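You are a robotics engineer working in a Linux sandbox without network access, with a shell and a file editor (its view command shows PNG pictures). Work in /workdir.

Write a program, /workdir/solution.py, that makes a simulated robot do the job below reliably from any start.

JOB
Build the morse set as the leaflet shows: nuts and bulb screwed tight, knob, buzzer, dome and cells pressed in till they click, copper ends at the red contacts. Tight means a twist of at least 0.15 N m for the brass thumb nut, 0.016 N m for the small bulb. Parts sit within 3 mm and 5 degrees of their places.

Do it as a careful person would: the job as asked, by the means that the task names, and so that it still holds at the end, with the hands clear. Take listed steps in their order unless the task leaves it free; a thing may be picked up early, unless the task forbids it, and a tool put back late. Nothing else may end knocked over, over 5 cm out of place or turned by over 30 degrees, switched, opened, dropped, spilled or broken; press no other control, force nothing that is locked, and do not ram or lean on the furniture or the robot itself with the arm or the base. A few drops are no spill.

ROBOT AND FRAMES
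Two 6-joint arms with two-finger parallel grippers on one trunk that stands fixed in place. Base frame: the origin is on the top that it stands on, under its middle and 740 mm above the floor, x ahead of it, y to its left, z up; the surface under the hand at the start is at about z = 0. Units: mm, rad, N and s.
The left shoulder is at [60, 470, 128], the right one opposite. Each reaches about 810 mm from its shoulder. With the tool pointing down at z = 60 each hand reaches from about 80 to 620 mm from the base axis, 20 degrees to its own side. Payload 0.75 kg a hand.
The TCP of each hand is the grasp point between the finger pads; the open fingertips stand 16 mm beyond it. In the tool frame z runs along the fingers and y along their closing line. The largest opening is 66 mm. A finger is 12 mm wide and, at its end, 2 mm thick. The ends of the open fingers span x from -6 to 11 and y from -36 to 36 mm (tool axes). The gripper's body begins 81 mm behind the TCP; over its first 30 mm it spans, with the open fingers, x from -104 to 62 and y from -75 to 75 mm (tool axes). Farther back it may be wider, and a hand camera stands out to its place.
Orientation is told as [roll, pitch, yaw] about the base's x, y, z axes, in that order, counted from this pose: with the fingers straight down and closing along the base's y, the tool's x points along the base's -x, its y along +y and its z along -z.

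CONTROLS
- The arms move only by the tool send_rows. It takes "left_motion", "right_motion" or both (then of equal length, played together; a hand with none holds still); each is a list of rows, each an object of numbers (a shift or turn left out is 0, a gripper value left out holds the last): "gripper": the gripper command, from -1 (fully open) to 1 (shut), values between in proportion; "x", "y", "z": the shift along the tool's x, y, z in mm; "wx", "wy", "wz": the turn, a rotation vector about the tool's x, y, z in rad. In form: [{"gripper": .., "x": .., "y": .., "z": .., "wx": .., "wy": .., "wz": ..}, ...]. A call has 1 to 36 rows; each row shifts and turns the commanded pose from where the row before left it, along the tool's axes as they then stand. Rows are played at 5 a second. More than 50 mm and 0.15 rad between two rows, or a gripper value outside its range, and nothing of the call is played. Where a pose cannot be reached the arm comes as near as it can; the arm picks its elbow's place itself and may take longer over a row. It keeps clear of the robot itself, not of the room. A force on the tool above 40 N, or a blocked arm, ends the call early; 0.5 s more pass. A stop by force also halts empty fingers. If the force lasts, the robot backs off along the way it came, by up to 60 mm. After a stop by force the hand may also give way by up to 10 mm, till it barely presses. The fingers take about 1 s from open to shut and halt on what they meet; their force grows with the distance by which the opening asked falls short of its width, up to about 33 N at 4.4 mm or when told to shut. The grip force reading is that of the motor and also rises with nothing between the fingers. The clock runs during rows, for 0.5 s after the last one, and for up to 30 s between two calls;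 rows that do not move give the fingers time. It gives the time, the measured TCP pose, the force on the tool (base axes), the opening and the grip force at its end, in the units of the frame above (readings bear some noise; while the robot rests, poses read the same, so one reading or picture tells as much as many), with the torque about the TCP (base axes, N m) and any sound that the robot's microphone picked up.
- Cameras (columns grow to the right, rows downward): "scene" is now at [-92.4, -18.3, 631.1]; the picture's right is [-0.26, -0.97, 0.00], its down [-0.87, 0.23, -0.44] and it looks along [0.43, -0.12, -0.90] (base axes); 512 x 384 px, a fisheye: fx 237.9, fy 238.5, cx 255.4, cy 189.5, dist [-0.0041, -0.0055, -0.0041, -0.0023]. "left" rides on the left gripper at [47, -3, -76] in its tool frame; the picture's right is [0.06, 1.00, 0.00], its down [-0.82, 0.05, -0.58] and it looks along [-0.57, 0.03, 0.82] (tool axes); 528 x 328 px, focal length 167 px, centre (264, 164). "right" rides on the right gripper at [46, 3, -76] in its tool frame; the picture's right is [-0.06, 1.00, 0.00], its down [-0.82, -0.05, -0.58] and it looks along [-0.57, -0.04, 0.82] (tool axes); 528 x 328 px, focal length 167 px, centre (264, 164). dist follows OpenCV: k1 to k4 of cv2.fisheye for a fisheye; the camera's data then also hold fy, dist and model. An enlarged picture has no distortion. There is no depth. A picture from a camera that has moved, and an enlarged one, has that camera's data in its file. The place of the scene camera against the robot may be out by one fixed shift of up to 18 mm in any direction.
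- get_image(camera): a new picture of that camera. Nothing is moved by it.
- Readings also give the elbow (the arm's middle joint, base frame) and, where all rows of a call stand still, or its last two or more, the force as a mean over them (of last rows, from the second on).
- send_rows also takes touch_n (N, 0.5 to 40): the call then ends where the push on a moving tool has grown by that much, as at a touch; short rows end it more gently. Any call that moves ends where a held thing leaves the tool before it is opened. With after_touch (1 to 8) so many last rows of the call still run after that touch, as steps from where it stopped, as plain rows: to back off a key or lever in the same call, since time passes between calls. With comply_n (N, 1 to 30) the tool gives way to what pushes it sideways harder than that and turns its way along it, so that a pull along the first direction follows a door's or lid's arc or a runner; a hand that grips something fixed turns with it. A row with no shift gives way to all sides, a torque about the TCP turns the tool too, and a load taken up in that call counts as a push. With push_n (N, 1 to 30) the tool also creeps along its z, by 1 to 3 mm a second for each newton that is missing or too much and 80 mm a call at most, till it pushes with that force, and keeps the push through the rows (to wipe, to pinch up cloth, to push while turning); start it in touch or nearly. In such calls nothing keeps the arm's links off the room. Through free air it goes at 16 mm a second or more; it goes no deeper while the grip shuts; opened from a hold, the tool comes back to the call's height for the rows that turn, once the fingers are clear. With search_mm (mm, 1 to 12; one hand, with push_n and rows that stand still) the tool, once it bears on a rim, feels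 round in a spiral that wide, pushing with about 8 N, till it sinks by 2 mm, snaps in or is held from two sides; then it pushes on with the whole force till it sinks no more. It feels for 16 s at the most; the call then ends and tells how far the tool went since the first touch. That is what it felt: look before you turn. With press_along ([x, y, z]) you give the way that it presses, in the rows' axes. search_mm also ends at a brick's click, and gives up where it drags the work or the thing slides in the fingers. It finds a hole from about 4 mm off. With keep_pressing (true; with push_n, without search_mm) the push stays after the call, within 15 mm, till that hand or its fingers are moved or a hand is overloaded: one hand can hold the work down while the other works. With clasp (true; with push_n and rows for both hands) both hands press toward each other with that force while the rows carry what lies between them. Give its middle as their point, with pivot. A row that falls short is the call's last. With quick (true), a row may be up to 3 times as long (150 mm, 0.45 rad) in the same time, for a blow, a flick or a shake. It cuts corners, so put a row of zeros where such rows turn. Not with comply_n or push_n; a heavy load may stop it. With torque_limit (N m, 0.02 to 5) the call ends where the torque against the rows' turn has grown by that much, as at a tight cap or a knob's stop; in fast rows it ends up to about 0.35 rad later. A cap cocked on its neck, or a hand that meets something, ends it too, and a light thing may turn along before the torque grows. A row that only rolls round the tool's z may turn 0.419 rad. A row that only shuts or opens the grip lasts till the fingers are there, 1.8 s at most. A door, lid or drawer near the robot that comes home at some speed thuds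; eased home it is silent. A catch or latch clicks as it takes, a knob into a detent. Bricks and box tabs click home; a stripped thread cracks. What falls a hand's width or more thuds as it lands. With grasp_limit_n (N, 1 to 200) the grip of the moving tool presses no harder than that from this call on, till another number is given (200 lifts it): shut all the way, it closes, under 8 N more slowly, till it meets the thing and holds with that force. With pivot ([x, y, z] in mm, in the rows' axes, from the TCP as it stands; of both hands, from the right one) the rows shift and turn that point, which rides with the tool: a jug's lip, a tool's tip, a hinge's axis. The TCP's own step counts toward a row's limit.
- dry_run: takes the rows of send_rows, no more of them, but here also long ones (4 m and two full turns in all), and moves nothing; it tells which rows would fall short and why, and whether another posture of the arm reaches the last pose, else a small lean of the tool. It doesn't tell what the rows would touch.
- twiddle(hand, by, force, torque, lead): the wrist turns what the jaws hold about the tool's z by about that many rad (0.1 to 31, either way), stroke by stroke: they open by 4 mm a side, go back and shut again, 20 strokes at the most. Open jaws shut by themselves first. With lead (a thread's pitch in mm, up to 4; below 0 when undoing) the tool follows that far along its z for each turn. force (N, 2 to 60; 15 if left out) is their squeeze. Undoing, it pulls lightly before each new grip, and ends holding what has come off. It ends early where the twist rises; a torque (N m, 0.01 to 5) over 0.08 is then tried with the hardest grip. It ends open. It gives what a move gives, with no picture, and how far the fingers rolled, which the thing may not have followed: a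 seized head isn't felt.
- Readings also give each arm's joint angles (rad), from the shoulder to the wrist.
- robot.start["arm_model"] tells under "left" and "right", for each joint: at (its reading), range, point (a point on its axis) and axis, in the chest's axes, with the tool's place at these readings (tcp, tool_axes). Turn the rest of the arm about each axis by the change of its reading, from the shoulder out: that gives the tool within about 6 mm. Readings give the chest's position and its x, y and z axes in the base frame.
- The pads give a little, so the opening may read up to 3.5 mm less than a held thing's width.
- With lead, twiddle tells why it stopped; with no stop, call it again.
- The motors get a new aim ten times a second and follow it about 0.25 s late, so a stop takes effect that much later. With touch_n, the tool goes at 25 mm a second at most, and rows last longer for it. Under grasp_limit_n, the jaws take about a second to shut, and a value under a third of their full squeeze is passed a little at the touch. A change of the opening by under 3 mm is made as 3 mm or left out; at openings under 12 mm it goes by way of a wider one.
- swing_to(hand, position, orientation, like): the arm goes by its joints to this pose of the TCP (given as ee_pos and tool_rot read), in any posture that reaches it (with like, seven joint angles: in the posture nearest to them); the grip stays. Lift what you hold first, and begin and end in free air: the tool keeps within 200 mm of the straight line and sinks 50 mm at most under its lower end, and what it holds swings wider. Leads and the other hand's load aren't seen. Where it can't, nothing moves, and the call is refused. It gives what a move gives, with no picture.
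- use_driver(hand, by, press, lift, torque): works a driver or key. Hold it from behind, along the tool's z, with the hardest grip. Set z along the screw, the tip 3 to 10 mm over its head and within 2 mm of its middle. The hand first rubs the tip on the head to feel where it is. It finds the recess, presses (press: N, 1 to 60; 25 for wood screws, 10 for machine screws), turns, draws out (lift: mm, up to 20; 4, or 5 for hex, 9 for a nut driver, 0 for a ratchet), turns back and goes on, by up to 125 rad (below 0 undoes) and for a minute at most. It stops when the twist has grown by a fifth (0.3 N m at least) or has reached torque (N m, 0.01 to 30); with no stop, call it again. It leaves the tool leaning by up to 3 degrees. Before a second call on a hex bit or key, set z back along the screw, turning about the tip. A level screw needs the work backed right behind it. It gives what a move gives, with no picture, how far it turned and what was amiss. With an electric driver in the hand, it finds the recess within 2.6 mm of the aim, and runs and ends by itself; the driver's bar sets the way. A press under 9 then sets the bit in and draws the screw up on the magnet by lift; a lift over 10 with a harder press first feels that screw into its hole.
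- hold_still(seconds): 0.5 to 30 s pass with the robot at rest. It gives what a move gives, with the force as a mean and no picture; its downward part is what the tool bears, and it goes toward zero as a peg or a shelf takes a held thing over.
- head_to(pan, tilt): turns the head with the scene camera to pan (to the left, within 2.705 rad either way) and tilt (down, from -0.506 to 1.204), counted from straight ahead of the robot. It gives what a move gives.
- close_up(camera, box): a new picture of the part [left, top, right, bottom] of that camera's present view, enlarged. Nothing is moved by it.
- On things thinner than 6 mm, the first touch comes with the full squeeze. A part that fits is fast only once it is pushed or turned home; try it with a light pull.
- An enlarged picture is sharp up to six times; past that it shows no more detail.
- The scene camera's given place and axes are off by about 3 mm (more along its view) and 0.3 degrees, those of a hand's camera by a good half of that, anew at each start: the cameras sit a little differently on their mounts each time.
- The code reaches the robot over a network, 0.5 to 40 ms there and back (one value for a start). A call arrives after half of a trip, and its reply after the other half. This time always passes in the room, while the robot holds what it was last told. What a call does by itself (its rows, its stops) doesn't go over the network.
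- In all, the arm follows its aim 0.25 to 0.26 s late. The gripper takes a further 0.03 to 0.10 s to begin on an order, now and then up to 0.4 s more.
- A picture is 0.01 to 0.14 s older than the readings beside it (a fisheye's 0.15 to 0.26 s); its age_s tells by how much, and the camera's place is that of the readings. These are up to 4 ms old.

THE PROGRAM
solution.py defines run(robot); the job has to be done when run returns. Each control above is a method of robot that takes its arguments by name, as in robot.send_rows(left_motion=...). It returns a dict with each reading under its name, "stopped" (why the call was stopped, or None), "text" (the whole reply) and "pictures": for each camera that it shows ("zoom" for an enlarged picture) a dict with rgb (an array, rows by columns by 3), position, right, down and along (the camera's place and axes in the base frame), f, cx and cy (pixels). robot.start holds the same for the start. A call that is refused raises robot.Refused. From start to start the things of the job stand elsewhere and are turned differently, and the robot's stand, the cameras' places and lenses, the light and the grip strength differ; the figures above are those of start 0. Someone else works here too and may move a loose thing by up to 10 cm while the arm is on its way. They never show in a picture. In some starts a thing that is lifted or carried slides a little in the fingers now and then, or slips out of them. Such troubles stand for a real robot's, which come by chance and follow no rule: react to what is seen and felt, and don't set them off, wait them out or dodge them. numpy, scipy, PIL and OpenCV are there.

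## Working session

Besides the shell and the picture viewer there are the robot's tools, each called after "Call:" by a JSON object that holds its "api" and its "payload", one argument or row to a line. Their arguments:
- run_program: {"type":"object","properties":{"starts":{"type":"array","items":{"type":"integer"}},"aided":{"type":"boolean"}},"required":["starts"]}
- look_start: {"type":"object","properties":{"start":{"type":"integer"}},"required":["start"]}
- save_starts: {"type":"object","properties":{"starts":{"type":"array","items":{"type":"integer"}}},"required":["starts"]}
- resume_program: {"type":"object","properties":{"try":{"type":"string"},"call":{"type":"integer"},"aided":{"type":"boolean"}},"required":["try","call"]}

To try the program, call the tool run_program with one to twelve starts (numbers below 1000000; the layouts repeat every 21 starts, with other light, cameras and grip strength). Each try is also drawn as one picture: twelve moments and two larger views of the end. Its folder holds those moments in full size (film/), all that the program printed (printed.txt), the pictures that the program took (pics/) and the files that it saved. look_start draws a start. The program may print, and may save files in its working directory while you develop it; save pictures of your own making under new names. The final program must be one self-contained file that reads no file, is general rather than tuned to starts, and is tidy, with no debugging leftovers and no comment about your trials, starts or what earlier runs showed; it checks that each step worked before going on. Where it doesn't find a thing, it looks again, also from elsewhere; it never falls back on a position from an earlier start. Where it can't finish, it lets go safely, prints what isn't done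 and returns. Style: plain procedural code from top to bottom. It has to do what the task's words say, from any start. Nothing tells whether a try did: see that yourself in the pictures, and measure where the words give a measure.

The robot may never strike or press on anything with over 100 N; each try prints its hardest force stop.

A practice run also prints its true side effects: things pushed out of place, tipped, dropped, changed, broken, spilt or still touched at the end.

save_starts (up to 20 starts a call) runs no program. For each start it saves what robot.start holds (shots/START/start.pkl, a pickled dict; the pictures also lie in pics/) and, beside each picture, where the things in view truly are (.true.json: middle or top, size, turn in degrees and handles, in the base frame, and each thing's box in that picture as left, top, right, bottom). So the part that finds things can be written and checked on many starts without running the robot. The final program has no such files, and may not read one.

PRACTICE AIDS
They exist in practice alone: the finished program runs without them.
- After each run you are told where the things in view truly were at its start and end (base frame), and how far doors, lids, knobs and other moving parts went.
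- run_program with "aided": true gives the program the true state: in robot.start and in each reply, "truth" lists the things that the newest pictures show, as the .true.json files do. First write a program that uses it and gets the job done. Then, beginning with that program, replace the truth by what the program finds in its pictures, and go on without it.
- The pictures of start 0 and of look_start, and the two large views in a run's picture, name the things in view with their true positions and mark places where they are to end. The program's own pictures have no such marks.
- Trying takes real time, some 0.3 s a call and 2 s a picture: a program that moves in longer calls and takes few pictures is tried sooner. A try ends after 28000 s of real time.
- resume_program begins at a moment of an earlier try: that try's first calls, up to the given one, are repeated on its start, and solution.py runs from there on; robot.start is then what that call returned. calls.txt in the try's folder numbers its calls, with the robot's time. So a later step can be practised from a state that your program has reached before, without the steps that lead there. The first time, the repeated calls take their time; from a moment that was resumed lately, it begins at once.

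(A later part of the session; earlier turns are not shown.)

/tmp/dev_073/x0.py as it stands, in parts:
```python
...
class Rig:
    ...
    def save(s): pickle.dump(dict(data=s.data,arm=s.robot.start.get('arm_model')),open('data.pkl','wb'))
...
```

Call:
{"api": "run_program", "payload": {
  "starts": [67,68,69,70,71,72,73,74,75,76,77,78]
}}

```text
start 67: the program ran to its end; ended at 1166 s after 716 calls; force stops 0; side effects: none; picture: runs/074_start67/film.png
truly, at the start (base frame, mm): morse board middle [177.0, -18.0, 20.0], turned -94.0 degrees; spacer block middle [245.0, 194.0, 10.0], turned 1.0 degrees; brass strip middle [175.0, 268.0, 21.0], turned 1.0 degrees; brass thumb nut middle [165.0, 191.0, 11.0], turned 91.0 degrees; brass thumb nut middle [119.0, 191.0, 11.0], turned 91.0 degrees; round cell middle [220.0, -255.0, 17.0], turned -88.0 degrees; round cell middle [222.0, -325.0, 17.0], turned 92.0 degrees; key knob middle [74.0, 190.0, 15.0], turned 91.0 degrees; buzzer middle [145.0, -252.0, 14.0], turned 92.0 degrees; lamp dome middle [147.0, -332.0, 23.0], turned 92.0 degrees; morse set leaflet middle [457.0, -56.0, 133.0], turned -93.0 degrees; buzzer parts tray middle [171.0, -292.0, 7.0], turned -88.0 degrees; key parts tray middle [176.0, 228.0, 10.0], turned -89.0 degrees; tape measure middle [650.0, -530.0, 33.0], turned -70.0 degrees
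truly, at the end (base frame, mm): morse board middle [170.0, 1.0, 20.0], turned -102.0 degrees; brass strip middle [117.0, 18.0, 35.0], turned -103.0 degrees; brass thumb nut middle [137.0, 106.0, 39.0], turned 138.0 degrees; brass thumb nut middle [125.0, 52.0, 39.0], turned 150.0 degrees; round cell middle [224.0, 84.0, 34.0], turned -102.0 degrees; round cell middle [212.0, 27.0, 34.0], turned -103.0 degrees; key knob middle [97.0, -69.0, 42.0], turned 27.0 degrees; buzzer middle [203.0, -35.0, 28.0], turned 84.0 degrees; lamp dome middle [190.0, -97.0, 41.0], turned 23.0 degrees; orange t-shirt middle [289.0, 547.0, 31.0], its own corners (two of the hem, then the upper outer ends) [[321.0, 558.0, 9.0], [295.0, 565.0, 1.0], [231.0, 633.0, 1.0], [316.0, 447.0, 2.0]], the middle of its top edge [245.0, 530.0, 2.0], 21% lying open; buzzer parts tray middle [171.0, -292.0, 7.0], turned -89.0 degrees; key parts tray middle [176.0, 228.0, 10.0], turned -89.0 degrees; magnifying glass middle [630.0, 560.0, 9.0], turned -65.0 degrees; tape measure middle [650.0, -530.0, 33.0], turned -70.0 degrees; offcut bin middle [620.0, -680.0, 63.0], turned -90.0 degrees
cell 2: stopped in row 19 (right hand): the held thing left the tool; the commanded pose is now the measured one
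The morse set is built.

start 68: the program ran to its end; ended at 1074 s after 697 calls; force stops 0; side effects: none; picture: runs/074_start68/film.png
truly, at the start (base frame, mm): morse board middle [179.0, -48.0, 20.0], turned -84.0 degrees; spacer block middle [237.0, 202.0, 10.0], turned 3.0 degrees; brass strip middle [165.0, 273.0, 21.0], turned 3.0 degrees; brass thumb nut middle [157.0, 197.0, 11.0], turned 93.0 degrees; brass thumb nut middle [111.0, 195.0, 11.0], turned 93.0 degrees; round cell middle [224.0, -258.0, 17.0], turned -93.0 degrees; round cell middle [220.0, -328.0, 17.0], turned 87.0 degrees; key knob middle [66.0, 192.0, 15.0], turned 93.0 degrees; buzzer middle [149.0, -249.0, 14.0], turned 87.0 degrees; lamp dome middle [145.0, -329.0, 23.0], turned 87.0 degrees; orange t-shirt middle [289.0, 547.0, 31.0], its own corners (two of the hem, then the upper outer ends) [[321.0, 558.0, 9.0], [295.0, 565.0, 1.0], [231.0, 633.0, 1.0], [316.0, 447.0, 2.0]], the middle of its top edge [245.0, 530.0, 2.0], 21% lying open; magnifying glass middle [630.0, 560.0, 9.0], turned -65.0 degrees; buzzer parts tray middle [172.0, -290.0, 7.0], turned -93.0 degrees; morse set leaflet middle [422.0, -126.0, 133.0], turned -87.0 degrees; key parts tray middle [167.0, 233.0, 10.0], turned -87.0 degrees; tape measure middle [650.0, -530.0, 33.0], turned -70.0 degrees
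truly, at the end (base frame, mm): morse board middle [175.0, -25.0, 20.0], turned -94.0 degrees; spacer block middle [126.0, 46.0, 24.0], turned -94.0 degrees; brass strip middle [121.0, -16.0, 35.0], turned -95.0 degrees; brass thumb nut middle [127.0, 74.0, 39.0], turned 163.0 degrees; brass thumb nut middle [123.0, 19.0, 39.0], turned 158.0 degrees; round cell middle [217.0, 64.0, 34.0], turned -94.0 degrees; round cell middle [212.0, 6.0, 34.0], turned -94.0 degrees; key knob middle [113.0, -105.0, 42.0], turned -1.0 degrees; buzzer middle [212.0, -56.0, 28.0], turned 81.0 degrees; small bulb middle [207.0, -120.0, 37.0], turned 142.0 degrees; lamp dome middle [207.0, -120.0, 41.0], turned 81.0 degrees; orange t-shirt middle [289.0, 547.0, 31.0], its own corners (two of the hem, then the upper outer ends) [[321.0, 558.0, 9.0], [295.0, 565.0, 1.0], [231.0, 633.0, 1.0], [316.0, 447.0, 2.0]], the middle of its top edge [245.0, 530.0, 2.0], 21% lying open; buzzer parts tray middle [172.0, -290.0, 7.0], turned -93.0 degrees; key parts tray middle [167.0, 233.0, 10.0], turned -87.0 degrees; morse set leaflet middle [422.0, -126.0, 133.0], turned -87.0 degrees; tape measure middle [650.0, -530.0, 33.0], turned -70.0 degrees
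The morse set is built.

start 69: the program ran to its end; ended at 1234 s after 737 calls; force stops 0; side effects: none; picture: runs/074_start69/film.png
truly, at the start (base frame, mm): morse board middle [180.0, -16.0, 20.0], turned -83.0 degrees; spacer block middle [241.0, 189.0, 10.0], turned -2.0 degrees; brass strip middle [175.0, 266.0, 21.0], turned -2.0 degrees; brass thumb nut middle [161.0, 190.0, 11.0], turned 88.0 degrees; brass thumb nut middle [115.0, 191.0, 11.0], turned 88.0 degrees; round cell middle [225.0, -240.0, 17.0], turned -97.0 degrees; round cell middle [217.0, -310.0, 17.0], turned 83.0 degrees; key knob middle [70.0, 192.0, 15.0], turned 88.0 degrees; buzzer middle [151.0, -227.0, 14.0], turned 83.0 degrees; lamp dome middle [142.0, -306.0, 23.0], turned 83.0 degrees; morse set leaflet middle [452.0, 26.0, 133.0], turned -98.0 degrees; key parts tray middle [174.0, 226.0, 10.0], turned -92.0 degrees; buzzer parts tray middle [171.0, -269.0, 7.0], turned -97.0 degrees
truly, at the end (base frame, mm): morse board middle [182.0, -2.0, 20.0], turned -91.0 degrees; spacer block middle [128.0, 67.0, 24.0], turned -91.0 degrees; brass strip middle [127.0, 4.0, 35.0], turned -91.0 degrees; brass thumb nut middle [128.0, 93.0, 39.0], turned 146.0 degrees; brass thumb nut middle [127.0, 38.0, 39.0], turned 144.0 degrees; round cell middle [218.0, 90.0, 34.0], turned -90.0 degrees; round cell middle [217.0, 31.0, 34.0], turned -91.0 degrees; key knob middle [126.0, -86.0, 42.0], turned -152.0 degrees; buzzer middle [222.0, -30.0, 28.0], turned 15.0 degrees; lamp dome middle [221.0, -94.0, 41.0], turned 82.0 degrees; orange t-shirt middle [289.0, 547.0, 31.0], its own corners (two of the hem, then the upper outer ends) [[321.0, 558.0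, 9.0], [295.0, 565.0, 1.0], [231.0, 633.0, 1.0], [316.0, 447.0, 2.0]], the middle of its top edge [245.0, 530.0, 2.0], 21% lying open; buzzer parts tray middle [171.0, -269.0, 7.0], turned -97.0 degrees; key parts tray middle [174.0, 226.0, 10.0], turned -92.0 degrees; magnifying glass middle [630.0, 560.0, 9.0], turned -65.0 degrees; tape measure middle [650.0, -530.0, 33.0], turned -70.0 degrees; offcut bin middle [620.0, -680.0, 63.0], turned -90.0 degrees
buzzer: the buzzer is not where it was
cell 2: stopped in row 19 (right hand): the held thing left the tool; the commanded pose is now the measured one
The morse set is built.

start 70: the program ran to its end; ended at 1049 s after 657 calls; force stops 0; side effects: none; picture: runs/074_start70/film.png
truly, at the start (base frame, mm): morse board middle [182.0, -27.0, 20.0], turned -84.0 degrees; spacer block middle [241.0, 198.0, 10.0], turned 1.0 degrees; brass strip middle [171.0, 271.0, 21.0], turned 1.0 degrees; brass thumb nut middle [161.0, 195.0, 11.0], turned 91.0 degrees; brass thumb nut middle [115.0, 194.0, 11.0], turned 91.0 degrees; round cell middle [219.0, -256.0, 17.0], turned -87.0 degrees; round cell middle [223.0, -326.0, 17.0], turned 93.0 degrees; key knob middle [70.0, 193.0, 15.0], turned 91.0 degrees; buzzer middle [144.0, -255.0, 14.0], turned 93.0 degrees; lamp dome middle [148.0, -335.0, 23.0], turned 93.0 degrees; morse set leaflet middle [427.0, -141.0, 133.0], turned -98.0 degrees; key parts tray middle [172.0, 231.0, 10.0], turned -89.0 degrees; tape measure middle [650.0, -530.0, 33.0], turned -70.0 degrees; buzzer parts tray middle [171.0, -293.0, 7.0], turned -87.0 degrees; offcut bin middle [620.0, -680.0, 63.0], turned -90.0 degrees
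truly, at the end (base frame, mm): morse board middle [179.0, -22.0, 20.0], turned -89.0 degrees; spacer block middle [123.0, 44.0, 24.0], turned -89.0 degrees; brass strip middle [124.0, -19.0, 35.0], turned -89.0 degrees; brass thumb nut middle [122.0, 71.0, 39.0], turned 170.0 degrees; brass thumb nut middle [123.0, 16.0, 39.0], turned -137.0 degrees; round cell middle [212.0, 70.0, 34.0], turned -89.0 degrees; round cell middle [213.0, 12.0, 34.0], turned -88.0 degrees; key knob middle [126.0, -109.0, 42.0], turned 2.0 degrees; buzzer middle [220.0, -49.0, 28.0], turned 95.0 degrees; small bulb middle [221.0, -113.0, 37.0], turned 156.0 degrees; lamp dome middle [221.0, -113.0, 41.0], turned 34.0 degrees; orange t-shirt middle [289.0, 547.0, 31.0], its own corners (two of the hem, then the upper outer ends) [[321.0, 558.0, 9.0], [295.0, 565.0, 1.0], [231.0, 633.0, 1.0], [316.0, 447.0, 2.0]], the middle of its top edge [245.0, 530.0, 2.0], 21% lying open; buzzer parts tray middle [171.0, -293.0, 7.0], turned -87.0 degrees; key parts tray middle [172.0, 231.0, 10.0], turned -89.0 degrees; morse set leaflet middle [427.0, -141.0, 133.0], turned -98.0 degrees; tape measure middle [650.0, -530.0, 33.0], turned -70.0 degrees
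The morse set is built.

start 71: the program ran to its end; ended at 1254 s after 808 calls; force stops 0; side effects: none; picture: runs/074_start71/film.png
truly, at the start (base frame, mm): morse board middle [154.0, -42.0, 20.0], turned -87.0 degrees; spacer block middle [233.0, 190.0, 10.0], turned 0.0 degrees; brass strip middle [165.0, 265.0, 21.0], turned 0.0 degrees; brass thumb nut middle [153.0, 189.0, 11.0], turned 90.0 degrees; brass thumb nut middle [107.0, 189.0, 11.0], turned 90.0 degrees; round cell middle [222.0, -242.0, 17.0], turned -90.0 degrees; round cell middle [222.0, -312.0, 17.0], turned 90.0 degrees; key knob middle [62.0, 189.0, 15.0], turned 90.0 degrees; buzzer middle [147.0, -237.0, 14.0], turned 90.0 degrees; lamp dome middle [147.0, -317.0, 23.0], turned 90.0 degrees; orange t-shirt middle [289.0, 547.0, 31.0], its own corners (two of the hem, then the upper outer ends) [[321.0, 558.0, 9.0], [295.0, 565.0, 1.0], [231.0, 633.0, 1.0], [316.0, 447.0, 2.0]], the middle of its top edge [245.0, 530.0, 2.0], 21% lying open; magnifying glass middle [630.0, 560.0, 9.0], turned -65.0 degrees; morse set leaflet middle [437.0, -130.0, 133.0], turned -95.0 degrees; buzzer parts tray middle [172.0, -277.0, 7.0], turned -90.0 degrees; key parts tray middle [165.0, 225.0, 10.0], turned -90.0 degrees; felt disc middle [518.0, -337.0, 680.0], turned 90.0 degrees
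truly, at the end (base frame, mm): morse board middle [154.0, -41.0, 20.0], turned -92.0 degrees; spacer block middle [102.0, 27.0, 24.0], turned -92.0 degrees; brass strip middle [100.0, -35.0, 35.0], turned -92.0 degrees; brass thumb nut middle [102.0, 55.0, 39.0], turned 162.0 degrees; brass thumb nut middle [100.0, 1.0, 39.0], turned 101.0 degrees; round cell middle [192.0, 49.0, 34.0], turned -92.0 degrees; round cell middle [190.0, -9.0, 35.0], turned -92.0 degrees; key knob middle [97.0, -125.0, 42.0], turned -140.0 degrees; buzzer middle [193.0, -70.0, 28.0], turned 88.0 degrees; small bulb middle [191.0, -134.0, 37.0], turned 149.0 degrees; lamp dome middle [191.0, -134.0, 41.0], turned 91.0 degrees; orange t-shirt middle [289.0, 547.0, 31.0], its own corners (two of the hem, then the upper outer ends) [[321.0, 558.0, 9.0], [295.0, 565.0, 1.0], [231.0, 633.0, 1.0], [316.0, 447.0, 2.0]], the middle of its top edge [245.0, 530.0, 2.0], 21% lying open; buzzer parts tray middle [172.0, -277.0, 7.0], turned -90.0 degrees; key parts tray middle [165.0, 225.0, 10.0], turned -90.0 degrees; morse set leaflet middle [437.0, -130.0, 133.0], turned -95.0 degrees; magnifying glass middle [630.0, 560.0, 9.0], turned -65.0 degrees
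knob: the knob is not where it was
The morse set is built.

start 72: the program ran to its end; ended at 1123 s after 744 calls; force stops 0; side effects: none; picture: runs/074_start72/film.png
truly, at the start (base frame, mm): morse board middle [150.0, -55.0, 20.0], turned -89.0 degrees; spacer block middle [233.0, 190.0, 10.0], turned 0.0 degrees; brass strip middle [165.0, 265.0, 21.0], turned 0.0 degrees; brass thumb nut middle [153.0, 189.0, 11.0], turned 90.0 degrees; brass thumb nut middle [107.0, 189.0, 11.0], turned 90.0 degrees; round cell middle [216.0, -253.0, 17.0], turned -85.0 degrees; round cell middle [222.0, -322.0, 17.0], turned 95.0 degrees; key knob middle [62.0, 189.0, 15.0], turned 90.0 degrees; buzzer middle [141.0, -254.0, 14.0], turned 95.0 degrees; lamp dome middle [148.0, -334.0, 23.0], turned 95.0 degrees; orange t-shirt middle [289.0, 547.0, 31.0], its own corners (two of the hem, then the upper outer ends) [[321.0, 558.0, 9.0], [295.0, 565.0, 1.0], [231.0, 633.0, 1.0], [316.0, 447.0, 2.0]], the middle of its top edge [245.0, 530.0, 2.0], 21% lying open; buzzer parts tray middle [169.0, -292.0, 7.0], turned -85.0 degrees; morse set leaflet middle [418.0, -120.0, 133.0], turned -89.0 degrees; magnifying glass middle [630.0, 560.0, 9.0], turned -65.0 degrees; key parts tray middle [165.0, 225.0, 10.0], turned -90.0 degrees; tape measure middle [650.0, -530.0, 33.0], turned -70.0 degrees
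truly, at the end (base frame, mm): morse board middle [149.0, -45.0, 20.0], turned -96.0 degrees; spacer block middle [101.0, 28.0, 24.0], turned -95.0 degrees; brass strip middle [95.0, -35.0, 35.0], turned -96.0 degrees; brass thumb nut middle [104.0, 55.0, 39.0], turned 163.0 degrees; brass thumb nut middle [98.0, 0.0, 39.0], turned 129.0 degrees; round cell middle [193.0, 43.0, 34.0], turned -96.0 degrees; round cell middle [187.0, -14.0, 34.0], turned -96.0 degrees; key knob middle [86.0, -124.0, 42.0], turned -8.0 degrees; buzzer middle [186.0, -76.0, 28.0], turned 90.0 degrees; small bulb middle [180.0, -140.0, 37.0], turned 142.0 degrees; lamp dome middle [180.0, -140.0, 41.0], turned 61.0 degrees; orange t-shirt middle [289.0, 547.0, 31.0], its own corners (two of the hem, then the upper outer ends) [[321.0, 558.0, 9.0], [295.0, 565.0, 1.0], [231.0, 633.0, 1.0], [316.0, 447.0, 2.0]], the middle of its top edge [245.0, 530.0, 2.0], 21% lying open; buzzer parts tray middle [169.0, -292.0, 7.0], turned -85.0 degrees; key parts tray middle [165.0, 225.0, 10.0], turned -90.0 degrees; morse set leaflet middle [418.0, -120.0, 133.0], turned -89.0 degrees; tape measure middle [650.0, -530.0, 33.0], turned -70.0 degrees
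The morse set is built.

start 73: the program ran to its end; ended at 1162 s after 762 calls; force stops 0; side effects: none; picture: runs/074_start73/film.png
truly, at the start (base frame, mm): morse board middle [180.0, -28.0, 20.0], turned -73.0 degrees; spacer block middle [240.0, 198.0, 10.0], turned -1.0 degrees; brass strip middle [174.0, 274.0, 21.0], turned -1.0 degrees; brass thumb nut middle [160.0, 198.0, 11.0], turned 89.0 degrees; brass thumb nut middle [114.0, 199.0, 11.0], turned 89.0 degrees; round cell middle [218.0, -265.0, 17.0], turned -91.0 degrees; round cell middle [217.0, -335.0, 17.0], turned 89.0 degrees; key knob middle [69.0, 200.0, 15.0], turned 89.0 degrees; buzzer middle [143.0, -259.0, 14.0], turned 89.0 degrees; lamp dome middle [142.0, -339.0, 23.0], turned 89.0 degrees; morse set leaflet middle [448.0, 65.0, 133.0], turned -88.0 degrees; buzzer parts tray middle [167.0, -300.0, 7.0], turned -91.0 degrees; key parts tray middle [173.0, 234.0, 10.0], turned -91.0 degrees; tape measure middle [650.0, -530.0, 33.0], turned -70.0 degrees
truly, at the end (base frame, mm): morse board middle [174.0, -13.0, 20.0], turned -82.0 degrees; spacer block middle [111.0, 45.0, 24.0], turned -82.0 degrees; brass strip middle [119.0, -16.0, 35.0], turned -82.0 degrees; brass thumb nut middle [106.0, 73.0, 39.0], turned 127.0 degrees; brass thumb nut middle [114.0, 19.0, 39.0], turned 141.0 degrees; round cell middle [196.0, 83.0, 34.0], turned -82.0 degrees; round cell middle [204.0, 25.0, 34.0], turned -82.0 degrees; key knob middle [131.0, -106.0, 42.0], turned 5.0 degrees; buzzer middle [218.0, -35.0, 28.0], turned 96.0 degrees; lamp dome middle [227.0, -98.0, 41.0], turned 34.0 degrees; orange t-shirt middle [289.0, 547.0, 31.0], its own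 corners (two of the hem, then the upper outer ends) [[321.0, 558.0, 9.0], [295.0, 565.0, 1.0], [231.0, 633.0, 1.0], [316.0, 447.0, 2.0]], the middle of its top edge [245.0, 530.0, 2.0], 21% lying open; buzzer parts tray middle [167.0, -300.0, 7.0], turned -91.0 degrees; key parts tray middle [173.0, 234.0, 10.0], turned -91.0 degrees; tape measure middle [650.0, -530.0, 33.0], turned -70.0 degrees; magnifying glass middle [630.0, 560.0, 9.0], turned -65.0 degrees; offcut bin middle [620.0, -680.0, 63.0], turned -90.0 degrees
The morse set is built.

start 74: the program ran to its end; ended at 1053 s after 666 calls; force stops 0; side effects: none; picture: runs/074_start74/film.png
truly, at the start (base frame, mm): morse board middle [173.0, -27.0, 20.0], turned -86.0 degrees; spacer block middle [233.0, 190.0, 10.0], turned 0.0 degrees; brass strip middle [165.0, 265.0, 21.0], turned 0.0 degrees; brass thumb nut middle [153.0, 189.0, 11.0], turned 90.0 degrees; brass thumb nut middle [107.0, 189.0, 11.0], turned 90.0 degrees; round cell middle [222.0, -245.0, 17.0], turned -93.0 degrees; round cell middle [218.0, -315.0, 17.0], turned 87.0 degrees; key knob middle [62.0, 189.0, 15.0], turned 90.0 degrees; buzzer middle [147.0, -237.0, 14.0], turned 87.0 degrees; lamp dome middle [143.0, -317.0, 23.0], turned 87.0 degrees; morse set leaflet middle [422.0, 58.0, 133.0], turned -89.0 degrees; key parts tray middle [165.0, 225.0, 10.0], turned -90.0 degrees; buzzer parts tray middle [170.0, -278.0, 7.0], turned -93.0 degrees; tape measure middle [650.0, -530.0, 33.0], turned -70.0 degrees; offcut bin middle [620.0, -680.0, 63.0], turned -90.0 degrees
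truly, at the end (base frame, mm): morse board middle [163.0, -3.0, 20.0], turned -96.0 degrees; spacer block middle [115.0, 70.0, 24.0], turned -96.0 degrees; brass strip middle [108.0, 7.0, 35.0], turned -97.0 degrees; brass thumb nut middle [118.0, 97.0, 39.0], turned 146.0 degrees; brass thumb nut middle [112.0, 42.0, 39.0], turned 163.0 degrees; round cell middle [207.0, 85.0, 34.0], turned -96.0 degrees; round cell middle [201.0, 27.0, 34.0], turned -96.0 degrees; key knob middle [98.0, -82.0, 42.0], turned 55.0 degrees; buzzer middle [200.0, -35.0, 28.0], turned 81.0 degrees; lamp dome middle [194.0, -99.0, 41.0], turned 55.0 degrees; orange t-shirt middle [289.0, 547.0, 31.0], its own corners (two of the hem, then the upper outer ends) [[321.0, 558.0, 9.0], [295.0, 565.0, 1.0], [231.0, 633.0, 1.0], [316.0, 447.0, 2.0]], the middle of its top edge [245.0, 530.0, 2.0], 21% lying open; buzzer parts tray middle [170.0, -278.0, 7.0], turned -93.0 degrees; key parts tray middle [165.0, 225.0, 10.0], turned -90.0 degrees; magnifying glass middle [630.0, 560.0, 9.0], turned -65.0 degrees; tape measure middle [650.0, -530.0, 33.0], turned -70.0 degrees; offcut bin middle [620.0, -680.0, 63.0], turned -90.0 degrees
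The morse set is built.

start 75: the program ran to its end; ended at 1269 s after 777 calls; force stops 0; side effects: none; picture: runs/074_start75/film.png
truly, at the start (base frame, mm): morse board middle [170.0, -7.0, 20.0], turned -94.0 degrees; spacer block middle [233.0, 190.0, 10.0], turned 0.0 degrees; brass strip middle [165.0, 265.0, 21.0], turned 0.0 degrees; brass thumb nut middle [153.0, 189.0, 11.0], turned 90.0 degrees; brass thumb nut middle [107.0, 189.0, 11.0], turned 90.0 degrees; round cell middle [224.0, -256.0, 17.0], turned -93.0 degrees; round cell middle [220.0, -326.0, 17.0], turned 87.0 degrees; key knob middle [62.0, 189.0, 15.0], turned 90.0 degrees; buzzer middle [150.0, -247.0, 14.0], turned 87.0 degrees; lamp dome middle [145.0, -327.0, 23.0], turned 87.0 degrees; morse set leaflet middle [440.0, 36.0, 133.0], turned -95.0 degrees; key parts tray middle [165.0, 225.0, 10.0], turned -90.0 degrees; buzzer parts tray middle [172.0, -288.0, 7.0], turned -93.0 degrees
truly, at the end (base frame, mm): morse board middle [172.0, -3.0, 20.0], turned -96.0 degrees; spacer block middle [124.0, 69.0, 24.0], turned 85.0 degrees; brass strip middle [118.0, 7.0, 35.0], turned -96.0 degrees; brass thumb nut middle [127.0, 97.0, 39.0], turned 148.0 degrees; brass thumb nut middle [121.0, 42.0, 39.0], turned 156.0 degrees; round cell middle [216.0, 85.0, 34.0], turned 84.0 degrees; round cell middle [210.0, 27.0, 34.0], turned -95.0 degrees; key knob middle [108.0, -83.0, 42.0], turned 24.0 degrees; buzzer middle [209.0, -35.0, 28.0], turned 10.0 degrees; lamp dome middle [203.0, -99.0, 41.0], turned 25.0 degrees; orange t-shirt middle [289.0, 547.0, 31.0], its own corners (two of the hem, then the upper outer ends) [[321.0, 558.0, 9.0],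 [295.0, 565.0, 1.0], [231.0, 633.0, 1.0], [316.0, 447.0, 2.0]], the middle of its top edge [245.0, 530.0, 2.0], 21% lying open; buzzer parts tray middle [172.0, -288.0, 7.0], turned -93.0 degrees; key parts tray middle [165.0, 225.0, 10.0], turned -90.0 degrees; magnifying glass middle [630.0, 560.0, 9.0], turned -65.0 degrees; tape measure middle [650.0, -530.0, 33.0], turned -70.0 degrees; offcut bin middle [620.0, -680.0, 63.0], turned -90.0 degrees
buzzer: the buzzer is not where it was
cell 1: stopped in row 16 (left hand): the held thing left the tool; the commanded pose is now the measured one
The morse set is built.

start 76: the program ran to its end; ended at 1611 s after 1022 calls; force stops 1, the hardest at 42 N; side effects: none; picture: runs/074_start76/film.png
truly, at the start (base frame, mm): morse board middle [150.0, -32.0, 20.0], turned -90.0 degrees; spacer block middle [233.0, 190.0, 10.0], turned 0.0 degrees; brass strip middle [165.0, 265.0, 21.0], turned 0.0 degrees; brass thumb nut middle [153.0, 189.0, 11.0], turned 90.0 degrees; brass thumb nut middle [107.0, 189.0, 11.0], turned 90.0 degrees; round cell middle [225.0, -258.0, 17.0], turned -95.0 degrees; round cell middle [219.0, -328.0, 17.0], turned 85.0 degrees; key knob middle [62.0, 189.0, 15.0], turned 90.0 degrees; buzzer middle [151.0, -247.0, 14.0], turned 85.0 degrees; small bulb middle [102.0, -283.0, 19.0], turned 85.0 degrees; lamp dome middle [144.0, -326.0, 23.0], turned 85.0 degrees; orange t-shirt middle [289.0, 547.0, 31.0], its own corners (two of the hem, then the upper outer ends) [[321.0, 558.0, 9.0], [295.0, 565.0, 1.0], [231.0, 633.0, 1.0], [316.0, 447.0, 2.0]], the middle of its top edge [245.0, 530.0, 2.0], 21% lying open; magnifying glass middle [630.0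, 560.0, 9.0], turned -65.0 degrees; buzzer parts tray middle [172.0, -289.0, 7.0], turned -95.0 degrees; key parts tray middle [165.0, 225.0, 10.0], turned -90.0 degrees; felt disc middle [518.0, -337.0, 680.0], turned 90.0 degrees
truly, at the end (base frame, mm): morse board middle [153.0, -19.0, 20.0], turned -96.0 degrees; spacer block middle [106.0, 54.0, 24.0], turned -97.0 degrees; brass strip middle [100.0, -8.0, 35.0], turned -97.0 degrees; brass thumb nut middle [109.0, 81.0, 39.0], turned -123.0 degrees; brass thumb nut middle [103.0, 27.0, 39.0], turned 152.0 degrees; round cell middle [198.0, 68.0, 34.0], turned -96.0 degrees; round cell middle [192.0, 10.0, 34.0], turned -96.0 degrees; key knob middle [89.0, -98.0, 42.0], turned -15.0 degrees; buzzer middle [190.0, -52.0, 28.0], turned 80.0 degrees; lamp dome middle [183.0, -115.0, 41.0], turned 91.0 degrees; orange t-shirt middle [289.0, 547.0, 31.0], its own corners (two of the hem, then the upper outer ends) [[321.0, 558.0, 9.0], [295.0, 565.0, 1.0], [231.0, 633.0, 1.0], [316.0, 447.0, 2.0]], the middle of its top edge [245.0, 530.0, 2.0], 21% lying open; buzzer parts tray middle [172.0, -289.0, 7.0], turned -95.0 degrees; key parts tray middle [165.0, 225.0, 10.0], turned -90.0 degrees; tape measure middle [650.0, -530.0, 33.0], turned -70.0 degrees; magnifying glass middle [630.0, 560.0, 9.0], turned -65.0 degrees; offcut bin middle [620.0, -680.0, 63.0], turned -90.0 degrees
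strip: stopped in row 8 (left hand): the held thing left the tool; the commanded pose is now the measured one
strip: stopped in row 16 (left hand): the force on the tool passed its limit at 42 N (the readings are from after the stop); the commanded pose is now the measured one
nut 1: stopped in row 18 (left hand): the held thing left the tool; the commanded pose is now the measured one
The morse set is built.

start 77: the program ran to its end; ended at 1089 s after 715 calls; force stops 0; side effects: none; picture: runs/074_start77/film.png
truly, at the start (base frame, mm): morse board middle [178.0, -43.0, 20.0], turned -85.0 degrees; spacer block middle [233.0, 190.0, 10.0], turned 0.0 degrees; brass strip middle [165.0, 265.0, 21.0], turned 0.0 degrees; brass thumb nut middle [153.0, 189.0, 11.0], turned 90.0 degrees; brass thumb nut middle [107.0, 189.0, 11.0], turned 90.0 degrees; round cell middle [219.0, -267.0, 17.0], turned -90.0 degrees; round cell middle [219.0, -337.0, 17.0], turned 90.0 degrees; key knob middle [62.0, 189.0, 15.0], turned 90.0 degrees; buzzer middle [144.0, -262.0, 14.0], turned 90.0 degrees; lamp dome middle [144.0, -342.0, 23.0], turned 90.0 degrees; morse set leaflet middle [440.0, -83.0, 133.0], turned -93.0 degrees; key parts tray middle [165.0, 225.0, 10.0], turned -90.0 degrees; buzzer parts tray middle [169.0, -302.0, 7.0], turned -90.0 degrees; tape measure middle [650.0, -530.0, 33.0], turned -70.0 degrees; felt disc middle [518.0, -337.0, 680.0], turned 90.0 degrees; disc board middle [590.0, -375.0, 670.0], turned 90.0 degrees
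truly, at the end (base frame, mm): morse board middle [169.0, -20.0, 20.0], turned -95.0 degrees; spacer block middle [119.0, 52.0, 24.0], turned -95.0 degrees; brass strip middle [114.0, -11.0, 35.0], turned -95.0 degrees; brass thumb nut middle [121.0, 79.0, 39.0], turned 144.0 degrees; brass thumb nut middle [117.0, 24.0, 39.0], turned 158.0 degrees; round cell middle [211.0, 69.0, 34.0], turned -94.0 degrees; round cell middle [206.0, 11.0, 34.0], turned -94.0 degrees; key knob middle [105.0, -100.0, 42.0], turned -7.0 degrees; buzzer middle [206.0, -51.0, 28.0], turned 86.0 degrees; small bulb middle [201.0, -115.0, 37.0], turned 154.0 degrees; lamp dome middle [201.0, -115.0, 41.0], turned 28.0 degrees; orange t-shirt middle [289.0, 547.0, 31.0], its own corners (two of the hem, then the upper outer ends) [[321.0, 558.0, 9.0], [295.0, 565.0, 1.0], [231.0, 633.0, 1.0], [316.0, 447.0, 2.0]], the middle of its top edge [245.0, 530.0, 2.0], 21% lying open; buzzer parts tray middle [169.0, -302.0, 7.0], turned -90.0 degrees; key parts tray middle [165.0, 225.0, 10.0], turned -90.0 degrees; tape measure middle [650.0, -530.0, 33.0], turned -70.0 degrees; magnifying glass middle [630.0, 560.0, 9.0], turned -65.0 degrees
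The morse set is built.

start 78: the program ran to its end; ended at 1585 s after 1047 calls; force stops 0; side effects: none; picture: runs/074_start78/film.png
truly, at the start (base frame, mm): morse board middle [152.0, -48.0, 20.0], turned -89.0 degrees; spacer block middle [233.0, 188.0, 10.0], turned -2.0 degrees; brass strip middle [167.0, 265.0, 21.0], turned -2.0 degrees; brass thumb nut middle [153.0, 190.0, 11.0], turned 88.0 degrees; brass thumb nut middle [107.0, 191.0, 11.0], turned 88.0 degrees; round cell middle [225.0, -267.0, 17.0], turned -94.0 degrees; round cell middle [221.0, -337.0, 17.0], turned 86.0 degrees; key knob middle [62.0, 193.0, 15.0], turned 88.0 degrees; buzzer middle [150.0, -257.0, 14.0], turned 86.0 degrees; lamp dome middle [145.0, -337.0, 23.0], turned 86.0 degrees; orange t-shirt middle [289.0, 547.0, 31.0], its own corners (two of the hem, then the upper outer ends) [[321.0, 558.0, 9.0], [295.0, 565.0, 1.0], [231.0, 633.0, 1.0], [316.0, 447.0, 2.0]], the middle of its top edge [245.0, 530.0, 2.0], 21% lying open; buzzer parts tray middle [173.0, -299.0, 7.0], turned -94.0 degrees; magnifying glass middle [630.0, 560.0, 9.0], turned -65.0 degrees; key parts tray middle [166.0, 225.0, 10.0], turned -92.0 degrees; morse set leaflet middle [443.0, 71.0, 133.0], turned -83.0 degrees
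truly, at the end (base frame, mm): morse board middle [151.0, -46.0, 20.0], turned -90.0 degrees; spacer block middle [95.0, 20.0, 24.0], turned 90.0 degrees; brass strip middle [96.0, -42.0, 35.0], turned -90.0 degrees; brass thumb nut middle [95.0, 48.0, 39.0], turned 167.0 degrees; brass thumb nut middle [96.0, -7.0, 39.0], turned -45.0 degrees; round cell middle [185.0, 46.0, 34.0], turned -89.0 degrees; round cell middle [186.0, -12.0, 34.0], turned 89.0 degrees; key knob middle [96.0, -132.0, 42.0], turned -1.0 degrees; buzzer middle [191.0, -74.0, 28.0], turned 90.0 degrees; lamp dome middle [192.0, -138.0, 41.0], turned 32.0 degrees; orange t-shirt middle [289.0, 547.0, 31.0], its own corners (two of the hem, then the upper outer ends) [[321.0, 558.0, 9.0], [295.0, 565.0, 1.0], [231.0, 633.0, 1.0], [316.0, 447.0, 2.0]], the middle of its top edge [245.0, 530.0, 2.0], 21% lying open; buzzer parts tray middle [173.0, -299.0, 7.0], turned -94.0 degrees; key parts tray middle [166.0, 225.0, 10.0], turned -92.0 degrees; magnifying glass middle [630.0, 560.0, 9.0], turned -65.0 degrees; tape measure middle [650.0, -530.0, 33.0], turned -70.0 degrees; offcut bin middle [620.0, -680.0, 63.0], turned -90.0 degrees
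nut 2: stopped in row 10 (left hand): the held thing left the tool; the commanded pose is now the measured one
nut 2: the board is not where it was
cell 2: stopped in row 19 (right hand): the held thing left the tool; the commanded pose is now the measured one
The morse set is built.
```

```bash
cd /workdir; cp solution.py /tmp/solution_074.py; for r in 044 051 061 066 073 074; do grep -a "left the tool" runs/${r}_*/printed.txt | cut -c1-110; done; ls runs/074_start78 runs/074_start78/film; ls runs/074_start78/pics | tail -30
```

```text
runs/044_start9/printed.txt:nut 2: stopped in row 9 (left hand): the held thing left the tool; the commanded p
runs/051_start22/printed.txt:cell 1: stopped in row 22 (left hand): the held thing left the tool; the commande
runs/051_start23/printed.txt:nut 2: stopped in row 5 (left hand): the held thing left the tool; the commanded 
runs/051_start24/printed.txt:strip: stopped in row 18 (left hand): the held thing left the tool; the commanded
runs/051_start28/printed.txt:nut 2: stopped in row 18 (left hand): the held thing left the tool; the commanded
runs/051_start28/printed.txt:nut 2: stopped in row 9 (left hand): the held thing left the tool; the commanded 
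runs/051_start28/printed.txt:cell 1: stopped in row 8 (right hand): the held thing left the tool; the commande
runs/061_start36/printed.txt:bulb: stopped in row 18 (right hand): the held thing left the tool; the commanded
runs/061_start36/printed.txt:cell 2: stopped in row 27 (right hand): the held thing left the tool; the command
runs/061_start39/printed.txt:strip: stopped in row 19 (left hand): the held thing left the tool; the commanded
runs/061_start40/printed.txt:strip: stopped in row 20 (left hand): the held thing left the tool; the commanded
runs/066_start45/printed.txt:cell 1: stopped in row 10 (left hand): the held thing left the tool; the commande
runs/073_start64/printed.txt:nut 2: stopped in row 17 (left hand): the held thing left the tool; the commanded
runs/074_start67/printed.txt:cell 2: stopped in row 19 (right hand): the held thing left the tool; the command
runs/074_start69/printed.txt:cell 2: stopped in row 19 (right hand): the held thing left the tool; the command
runs/074_start75/printed.txt:cell 1: stopped in row 16 (left hand): the held thing left the tool; the commande
runs/074_start76/printed.txt:strip: stopped in row 8 (left hand): the held thing left the tool; the commanded 
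runs/074_start76/printed.txt:nut 1: stopped in row 18 (left hand): the held thing left the tool; the commanded
runs/074_start78/printed.txt:nut 2: stopped in row 10 (left hand): the held thing left the tool; the commanded
runs/074_start78/printed.txt:cell 2: stopped in row 19 (right hand): the held thing left the tool; the command
runs/074_start78:
calls.txt
film
film.png
pics
printed.txt
solution.py

runs/074_start78/film:
00_0s.png
01_59s.png
02_98s.png
03_167s.png
04_267s.png
05_436s.png
06_573s.png
07_786s.png
08_971s.png
09_1196s.png
10_1398s.png
11_1585s.png
949_zoom.json
949_zoom.png
956_right.json
956_right.png
957_zoom.json
957_zoom.png
963_zoom.json
963_zoom.png
966_zoom.json
966_zoom.png
974_right.json
974_right.png
975_zoom.json
975_zoom.png
977_right.json
977_right.png
978_zoom.json
978_zoom.png
981_right.json
981_right.png
982_zoom.json
982_zoom.png
987_right.json
987_right.png
988_zoom.json
988_zoom.png
995_zoom.json
995_zoom.png
997_zoom.json
997_zoom.png
```

```bash
cd /workdir; ls runs/074_start75/pics | sort -n | tail -4; ls runs/074_start78/pics | sort -n | tail -4; a=$(ls runs/074_start75/pics | grep -v zoom | grep png | sort -n | tail -1); b=$(ls runs/074_start78/pics | grep -v zoom | grep png | sort -n | tail -1); python - <<EOF
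from PIL import Image
ims=[]
for r,n in (('75','$a'),('78','$b')):
    import glob
    im=Image.open('runs/074_start%s/pics/%s'%(r,n)).convert('RGB'); ims.append(im)
    f=sorted(glob.glob('runs/074_start%s/film/*.png'%r))[-1]; im=Image.open(f).convert('RGB'); print(im.size); w,h=im.size
    ims.append(im.crop((w*0.36,h*0.33,w*0.64,h*0.63)).resize((528,400),Image.LANCZOS))
o=Image.new('RGB',(1056,800))
for i,im in enumerate(ims): o.paste(im,(528*(i%2),400*(i//2)))
o.save('tmp/a.png')
EOF
```

```text
823_right.json
823_right.png
824_zoom.json
824_zoom.png
1098_left.json
1098_left.png
1099_zoom.json
1099_zoom.png
(640, 400)
(640, 400)
```

View /workdir/tmp/a.png

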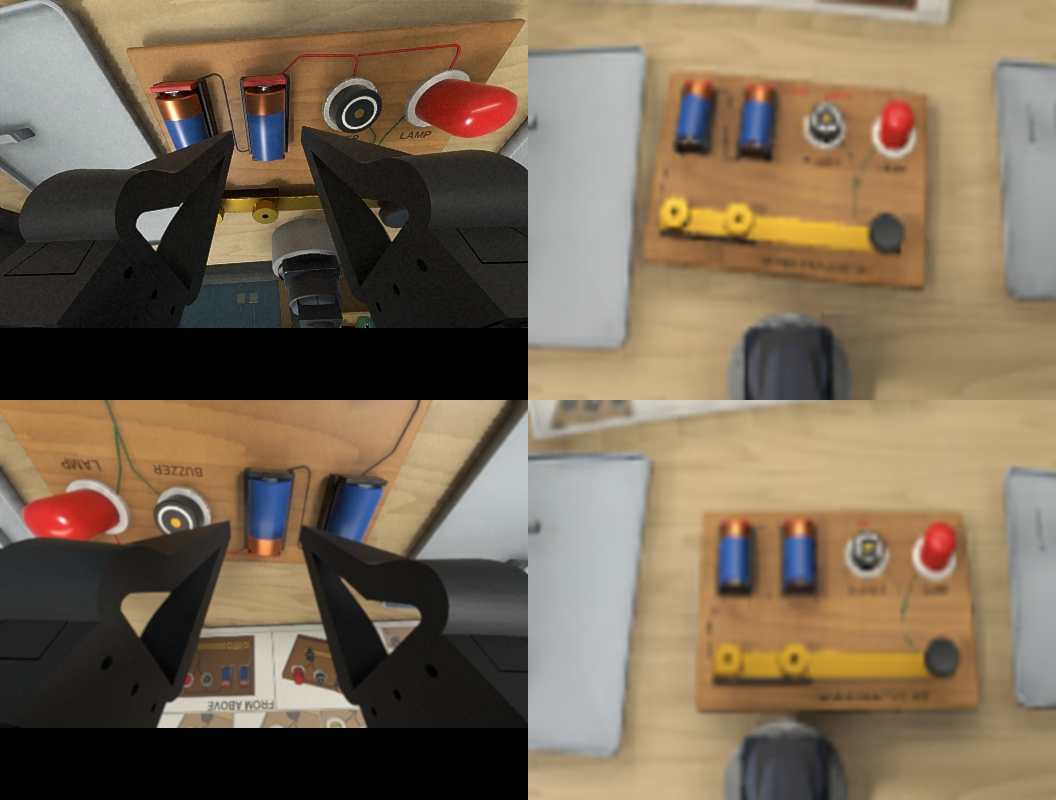

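```bash
cd /workdir; for r in 051 061 066 073; do for f in runs/${r}_*/log.txt; do grep -a -B3 "^   #.*left the tool" $f | cut -c1-130 | sed "s|^|$(basename $(dirname $f)) |"; done; done | grep -a "#" 
```

```text
051_start22    #684 l send_rows 2  t 999.0 [173.28, -27.5, 45.28] w 41.4 F [-1.3, 5.6, -3.5]
051_start22    #685 l send_rows 3 {'grasp_limit_n': 200} t 1000.6 [173.39, -27.4, 45.57] w 24.5 F [-1.6, 7.8, 0.0]
051_start22    #686 l send_rows 22  t 1006.0 [172.94, -27.5, 105.33] w 0.0 F [3.1, -10.5, 3.7] stopped in row 22 (left hand): the held thing l
051_start23    #226 l send_rows 5  t 354.9 [99.62, 29.71, 71.32] w 0.0 F [0.2, 2.5, -1.1] stopped in row 5 (left hand): the held thing left th
051_start24    #74 l send_rows 3 {'grasp_limit_n': 200} t 113.6 [167.49, 276.3, 25.48] w 18.7 F [2.1, -1.8, -0.6]
051_start24    #75 l send_rows 22  t 118.6 [167.06, 276.98, 76.09] w 18.7 F [-3.5, 5.6, -3.4]
051_start24    #76 l swing_to 0  t 119.3 [167.05, 276.88, 76.19] w 18.7 F [-2.6, 2.5, -1.8]
051_start24    #78 l send_rows 36  t 123.8 [140.54, 152.19, 75.68] w 0.0 F [-1.7, 1.0, -1.1] stopped in row 18 (left hand): the held thing lef
051_start28    #213 l send_rows 2  t 347.4 [119.73, 195.74, 26.32] w 40.0 F [0.5, -0.4, -2.7]
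051_start28    #214 l send_rows 3 {'grasp_limit_n': 200} t 348.8 [120.33, 195.75, 26.42] w 24.1 F [0.6, -1.7, -0.2]
051_start28    #215 l send_rows 22  t 353.3 [120.59, 193.9, 79.46] w 0.0 F [-0.1, -2.3, 0.2] stopped in row 18 (left hand): the held thing lef
051_start28    #248 l send_rows 2  t 404.1 [109.84, 229.04, 27.17] w 40.0 F [-0.7, 2.2, -5.1]
051_start28    #249 l send_rows 3 {'grasp_limit_n': 200} t 405.6 [109.64, 228.83, 27.37] w 24.4 F [-0.9, 2.1, 0.0]
051_start28    #250 l send_rows 22  t 408.2 [110.13, 228.02, 46.25] w 0.0 F [-0.8, 4.0, -1.1] stopped in row 9 (left hand): the held thing lef
051_start28    #1067 r send_rows 2  t 1525.1 [221.51, -256.09, 30.62] w 42.0 F [-2.0, -2.5, -2.8]
051_start28    #1068 r send_rows 3 {'grasp_limit_n': 200} t 1526.6 [221.71, -255.89, 30.82] w 24.6 F [-0.6, -1.9, -0.3]
051_start28    #1069 r send_rows 23  t 1529.0 [222.75, -256.12, 46.8] w 0.0 F [-0.3, -2.6, 1.0] stopped in row 8 (right hand): the held thing 
061_start36    #554 r send_rows 4  t 887.0 [188.73, -137.71, 54.07] w 23.0 F [-1.9, -5.6, -3.1]
061_start36    #555 r send_rows 5  t 888.6 [190.75, -134.92, 56.69] w 23.0 F [3.6, 7.7, 0.3]
061_start36    #556 r send_rows 18 {'torque_limit': 0.11, 'pivot': [2.3, 2.2, 0.0]} t 896.6 [189.01, -137.63, 56.89] w 0.0 F [0.0, 2.7, 0.6] s
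061_start36    #731 r send_rows 3 {'grasp_limit_n': 200} t 1120.8 [232.68, -336.31, 31.65] w 24.6 F [0.6, 1.1, 0.3]
061_start36    #732 r send_rows 24  t 1126.1 [232.66, -335.04, 105.0] w 24.6 F [0.9, 1.5, -0.5]
061_start36    #733 r swing_to 0  t 1126.9 [232.66, -335.15, 105.0] w 24.6 F [-1.1, -0.2, -0.7]
061_start36    #735 r send_rows 36  t 1133.4 [209.37, -154.77, 106.45] w 0.0 F [0.0, -0.3, 0.0] stopped in row 27 (right hand): the held thing
061_start39    #72 l send_rows 2  t 133.3 [162.87, 262.58, 25.54] w 39.8 F [0.3, 0.0, -1.4]
061_start39    #73 l send_rows 3 {'grasp_limit_n': 200} t 134.8 [162.98, 262.51, 25.63] w 18.9 F [0.4, -1.3, 0.5]
061_start39    #74 l send_rows 21  t 139.5 [164.08, 261.68, 76.2] w 0.0 F [1.0, -2.0, 1.6] stopped in row 19 (left hand): the held thing left 
061_start40    #73 l send_rows 2  t 132.8 [161.18, 275.62, 25.14] w 39.8 F [-1.8, -0.4, -2.5]
061_start40    #74 l send_rows 3 {'grasp_limit_n': 200} t 134.3 [161.29, 275.53, 25.23] w 18.9 F [0.7, -2.0, 1.0]
061_start40    #75 l send_rows 22  t 139.1 [163.1, 274.87, 75.46] w 0.0 F [1.7, -1.6, -0.4] stopped in row 20 (left hand): the held thing left
066_start45    #578 l send_rows 2  t 911.1 [144.29, -14.88, 44.22] w 41.7 F [1.1, -3.0, 0.1]
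066_start45    #579 l send_rows 3 {'grasp_limit_n': 200} t 912.4 [144.78, -15.08, 44.01] w 24.6 F [0.6, -3.3, -0.1]
066_start45    #580 l send_rows 22  t 915.2 [144.56, -14.19, 62.02] w 0.0 F [-0.7, 5.7, -1.0] stopped in row 10 (left hand): the held thing le
073_start64    #258 l send_rows 2  t 407.7 [109.37, 189.16, 27.33] w 40.1 F [-0.3, 3.3, -2.3]
073_start64    #259 l send_rows 3 {'grasp_limit_n': 200} t 409.2 [109.88, 189.03, 27.54] w 24.1 F [-0.1, 2.2, 0.6]
073_start64    #260 l send_rows 22  t 413.6 [110.04, 187.86, 75.24] w 0.0 F [-0.5, -1.3, 0.5] stopped in row 17 (left hand): the held thing le
```

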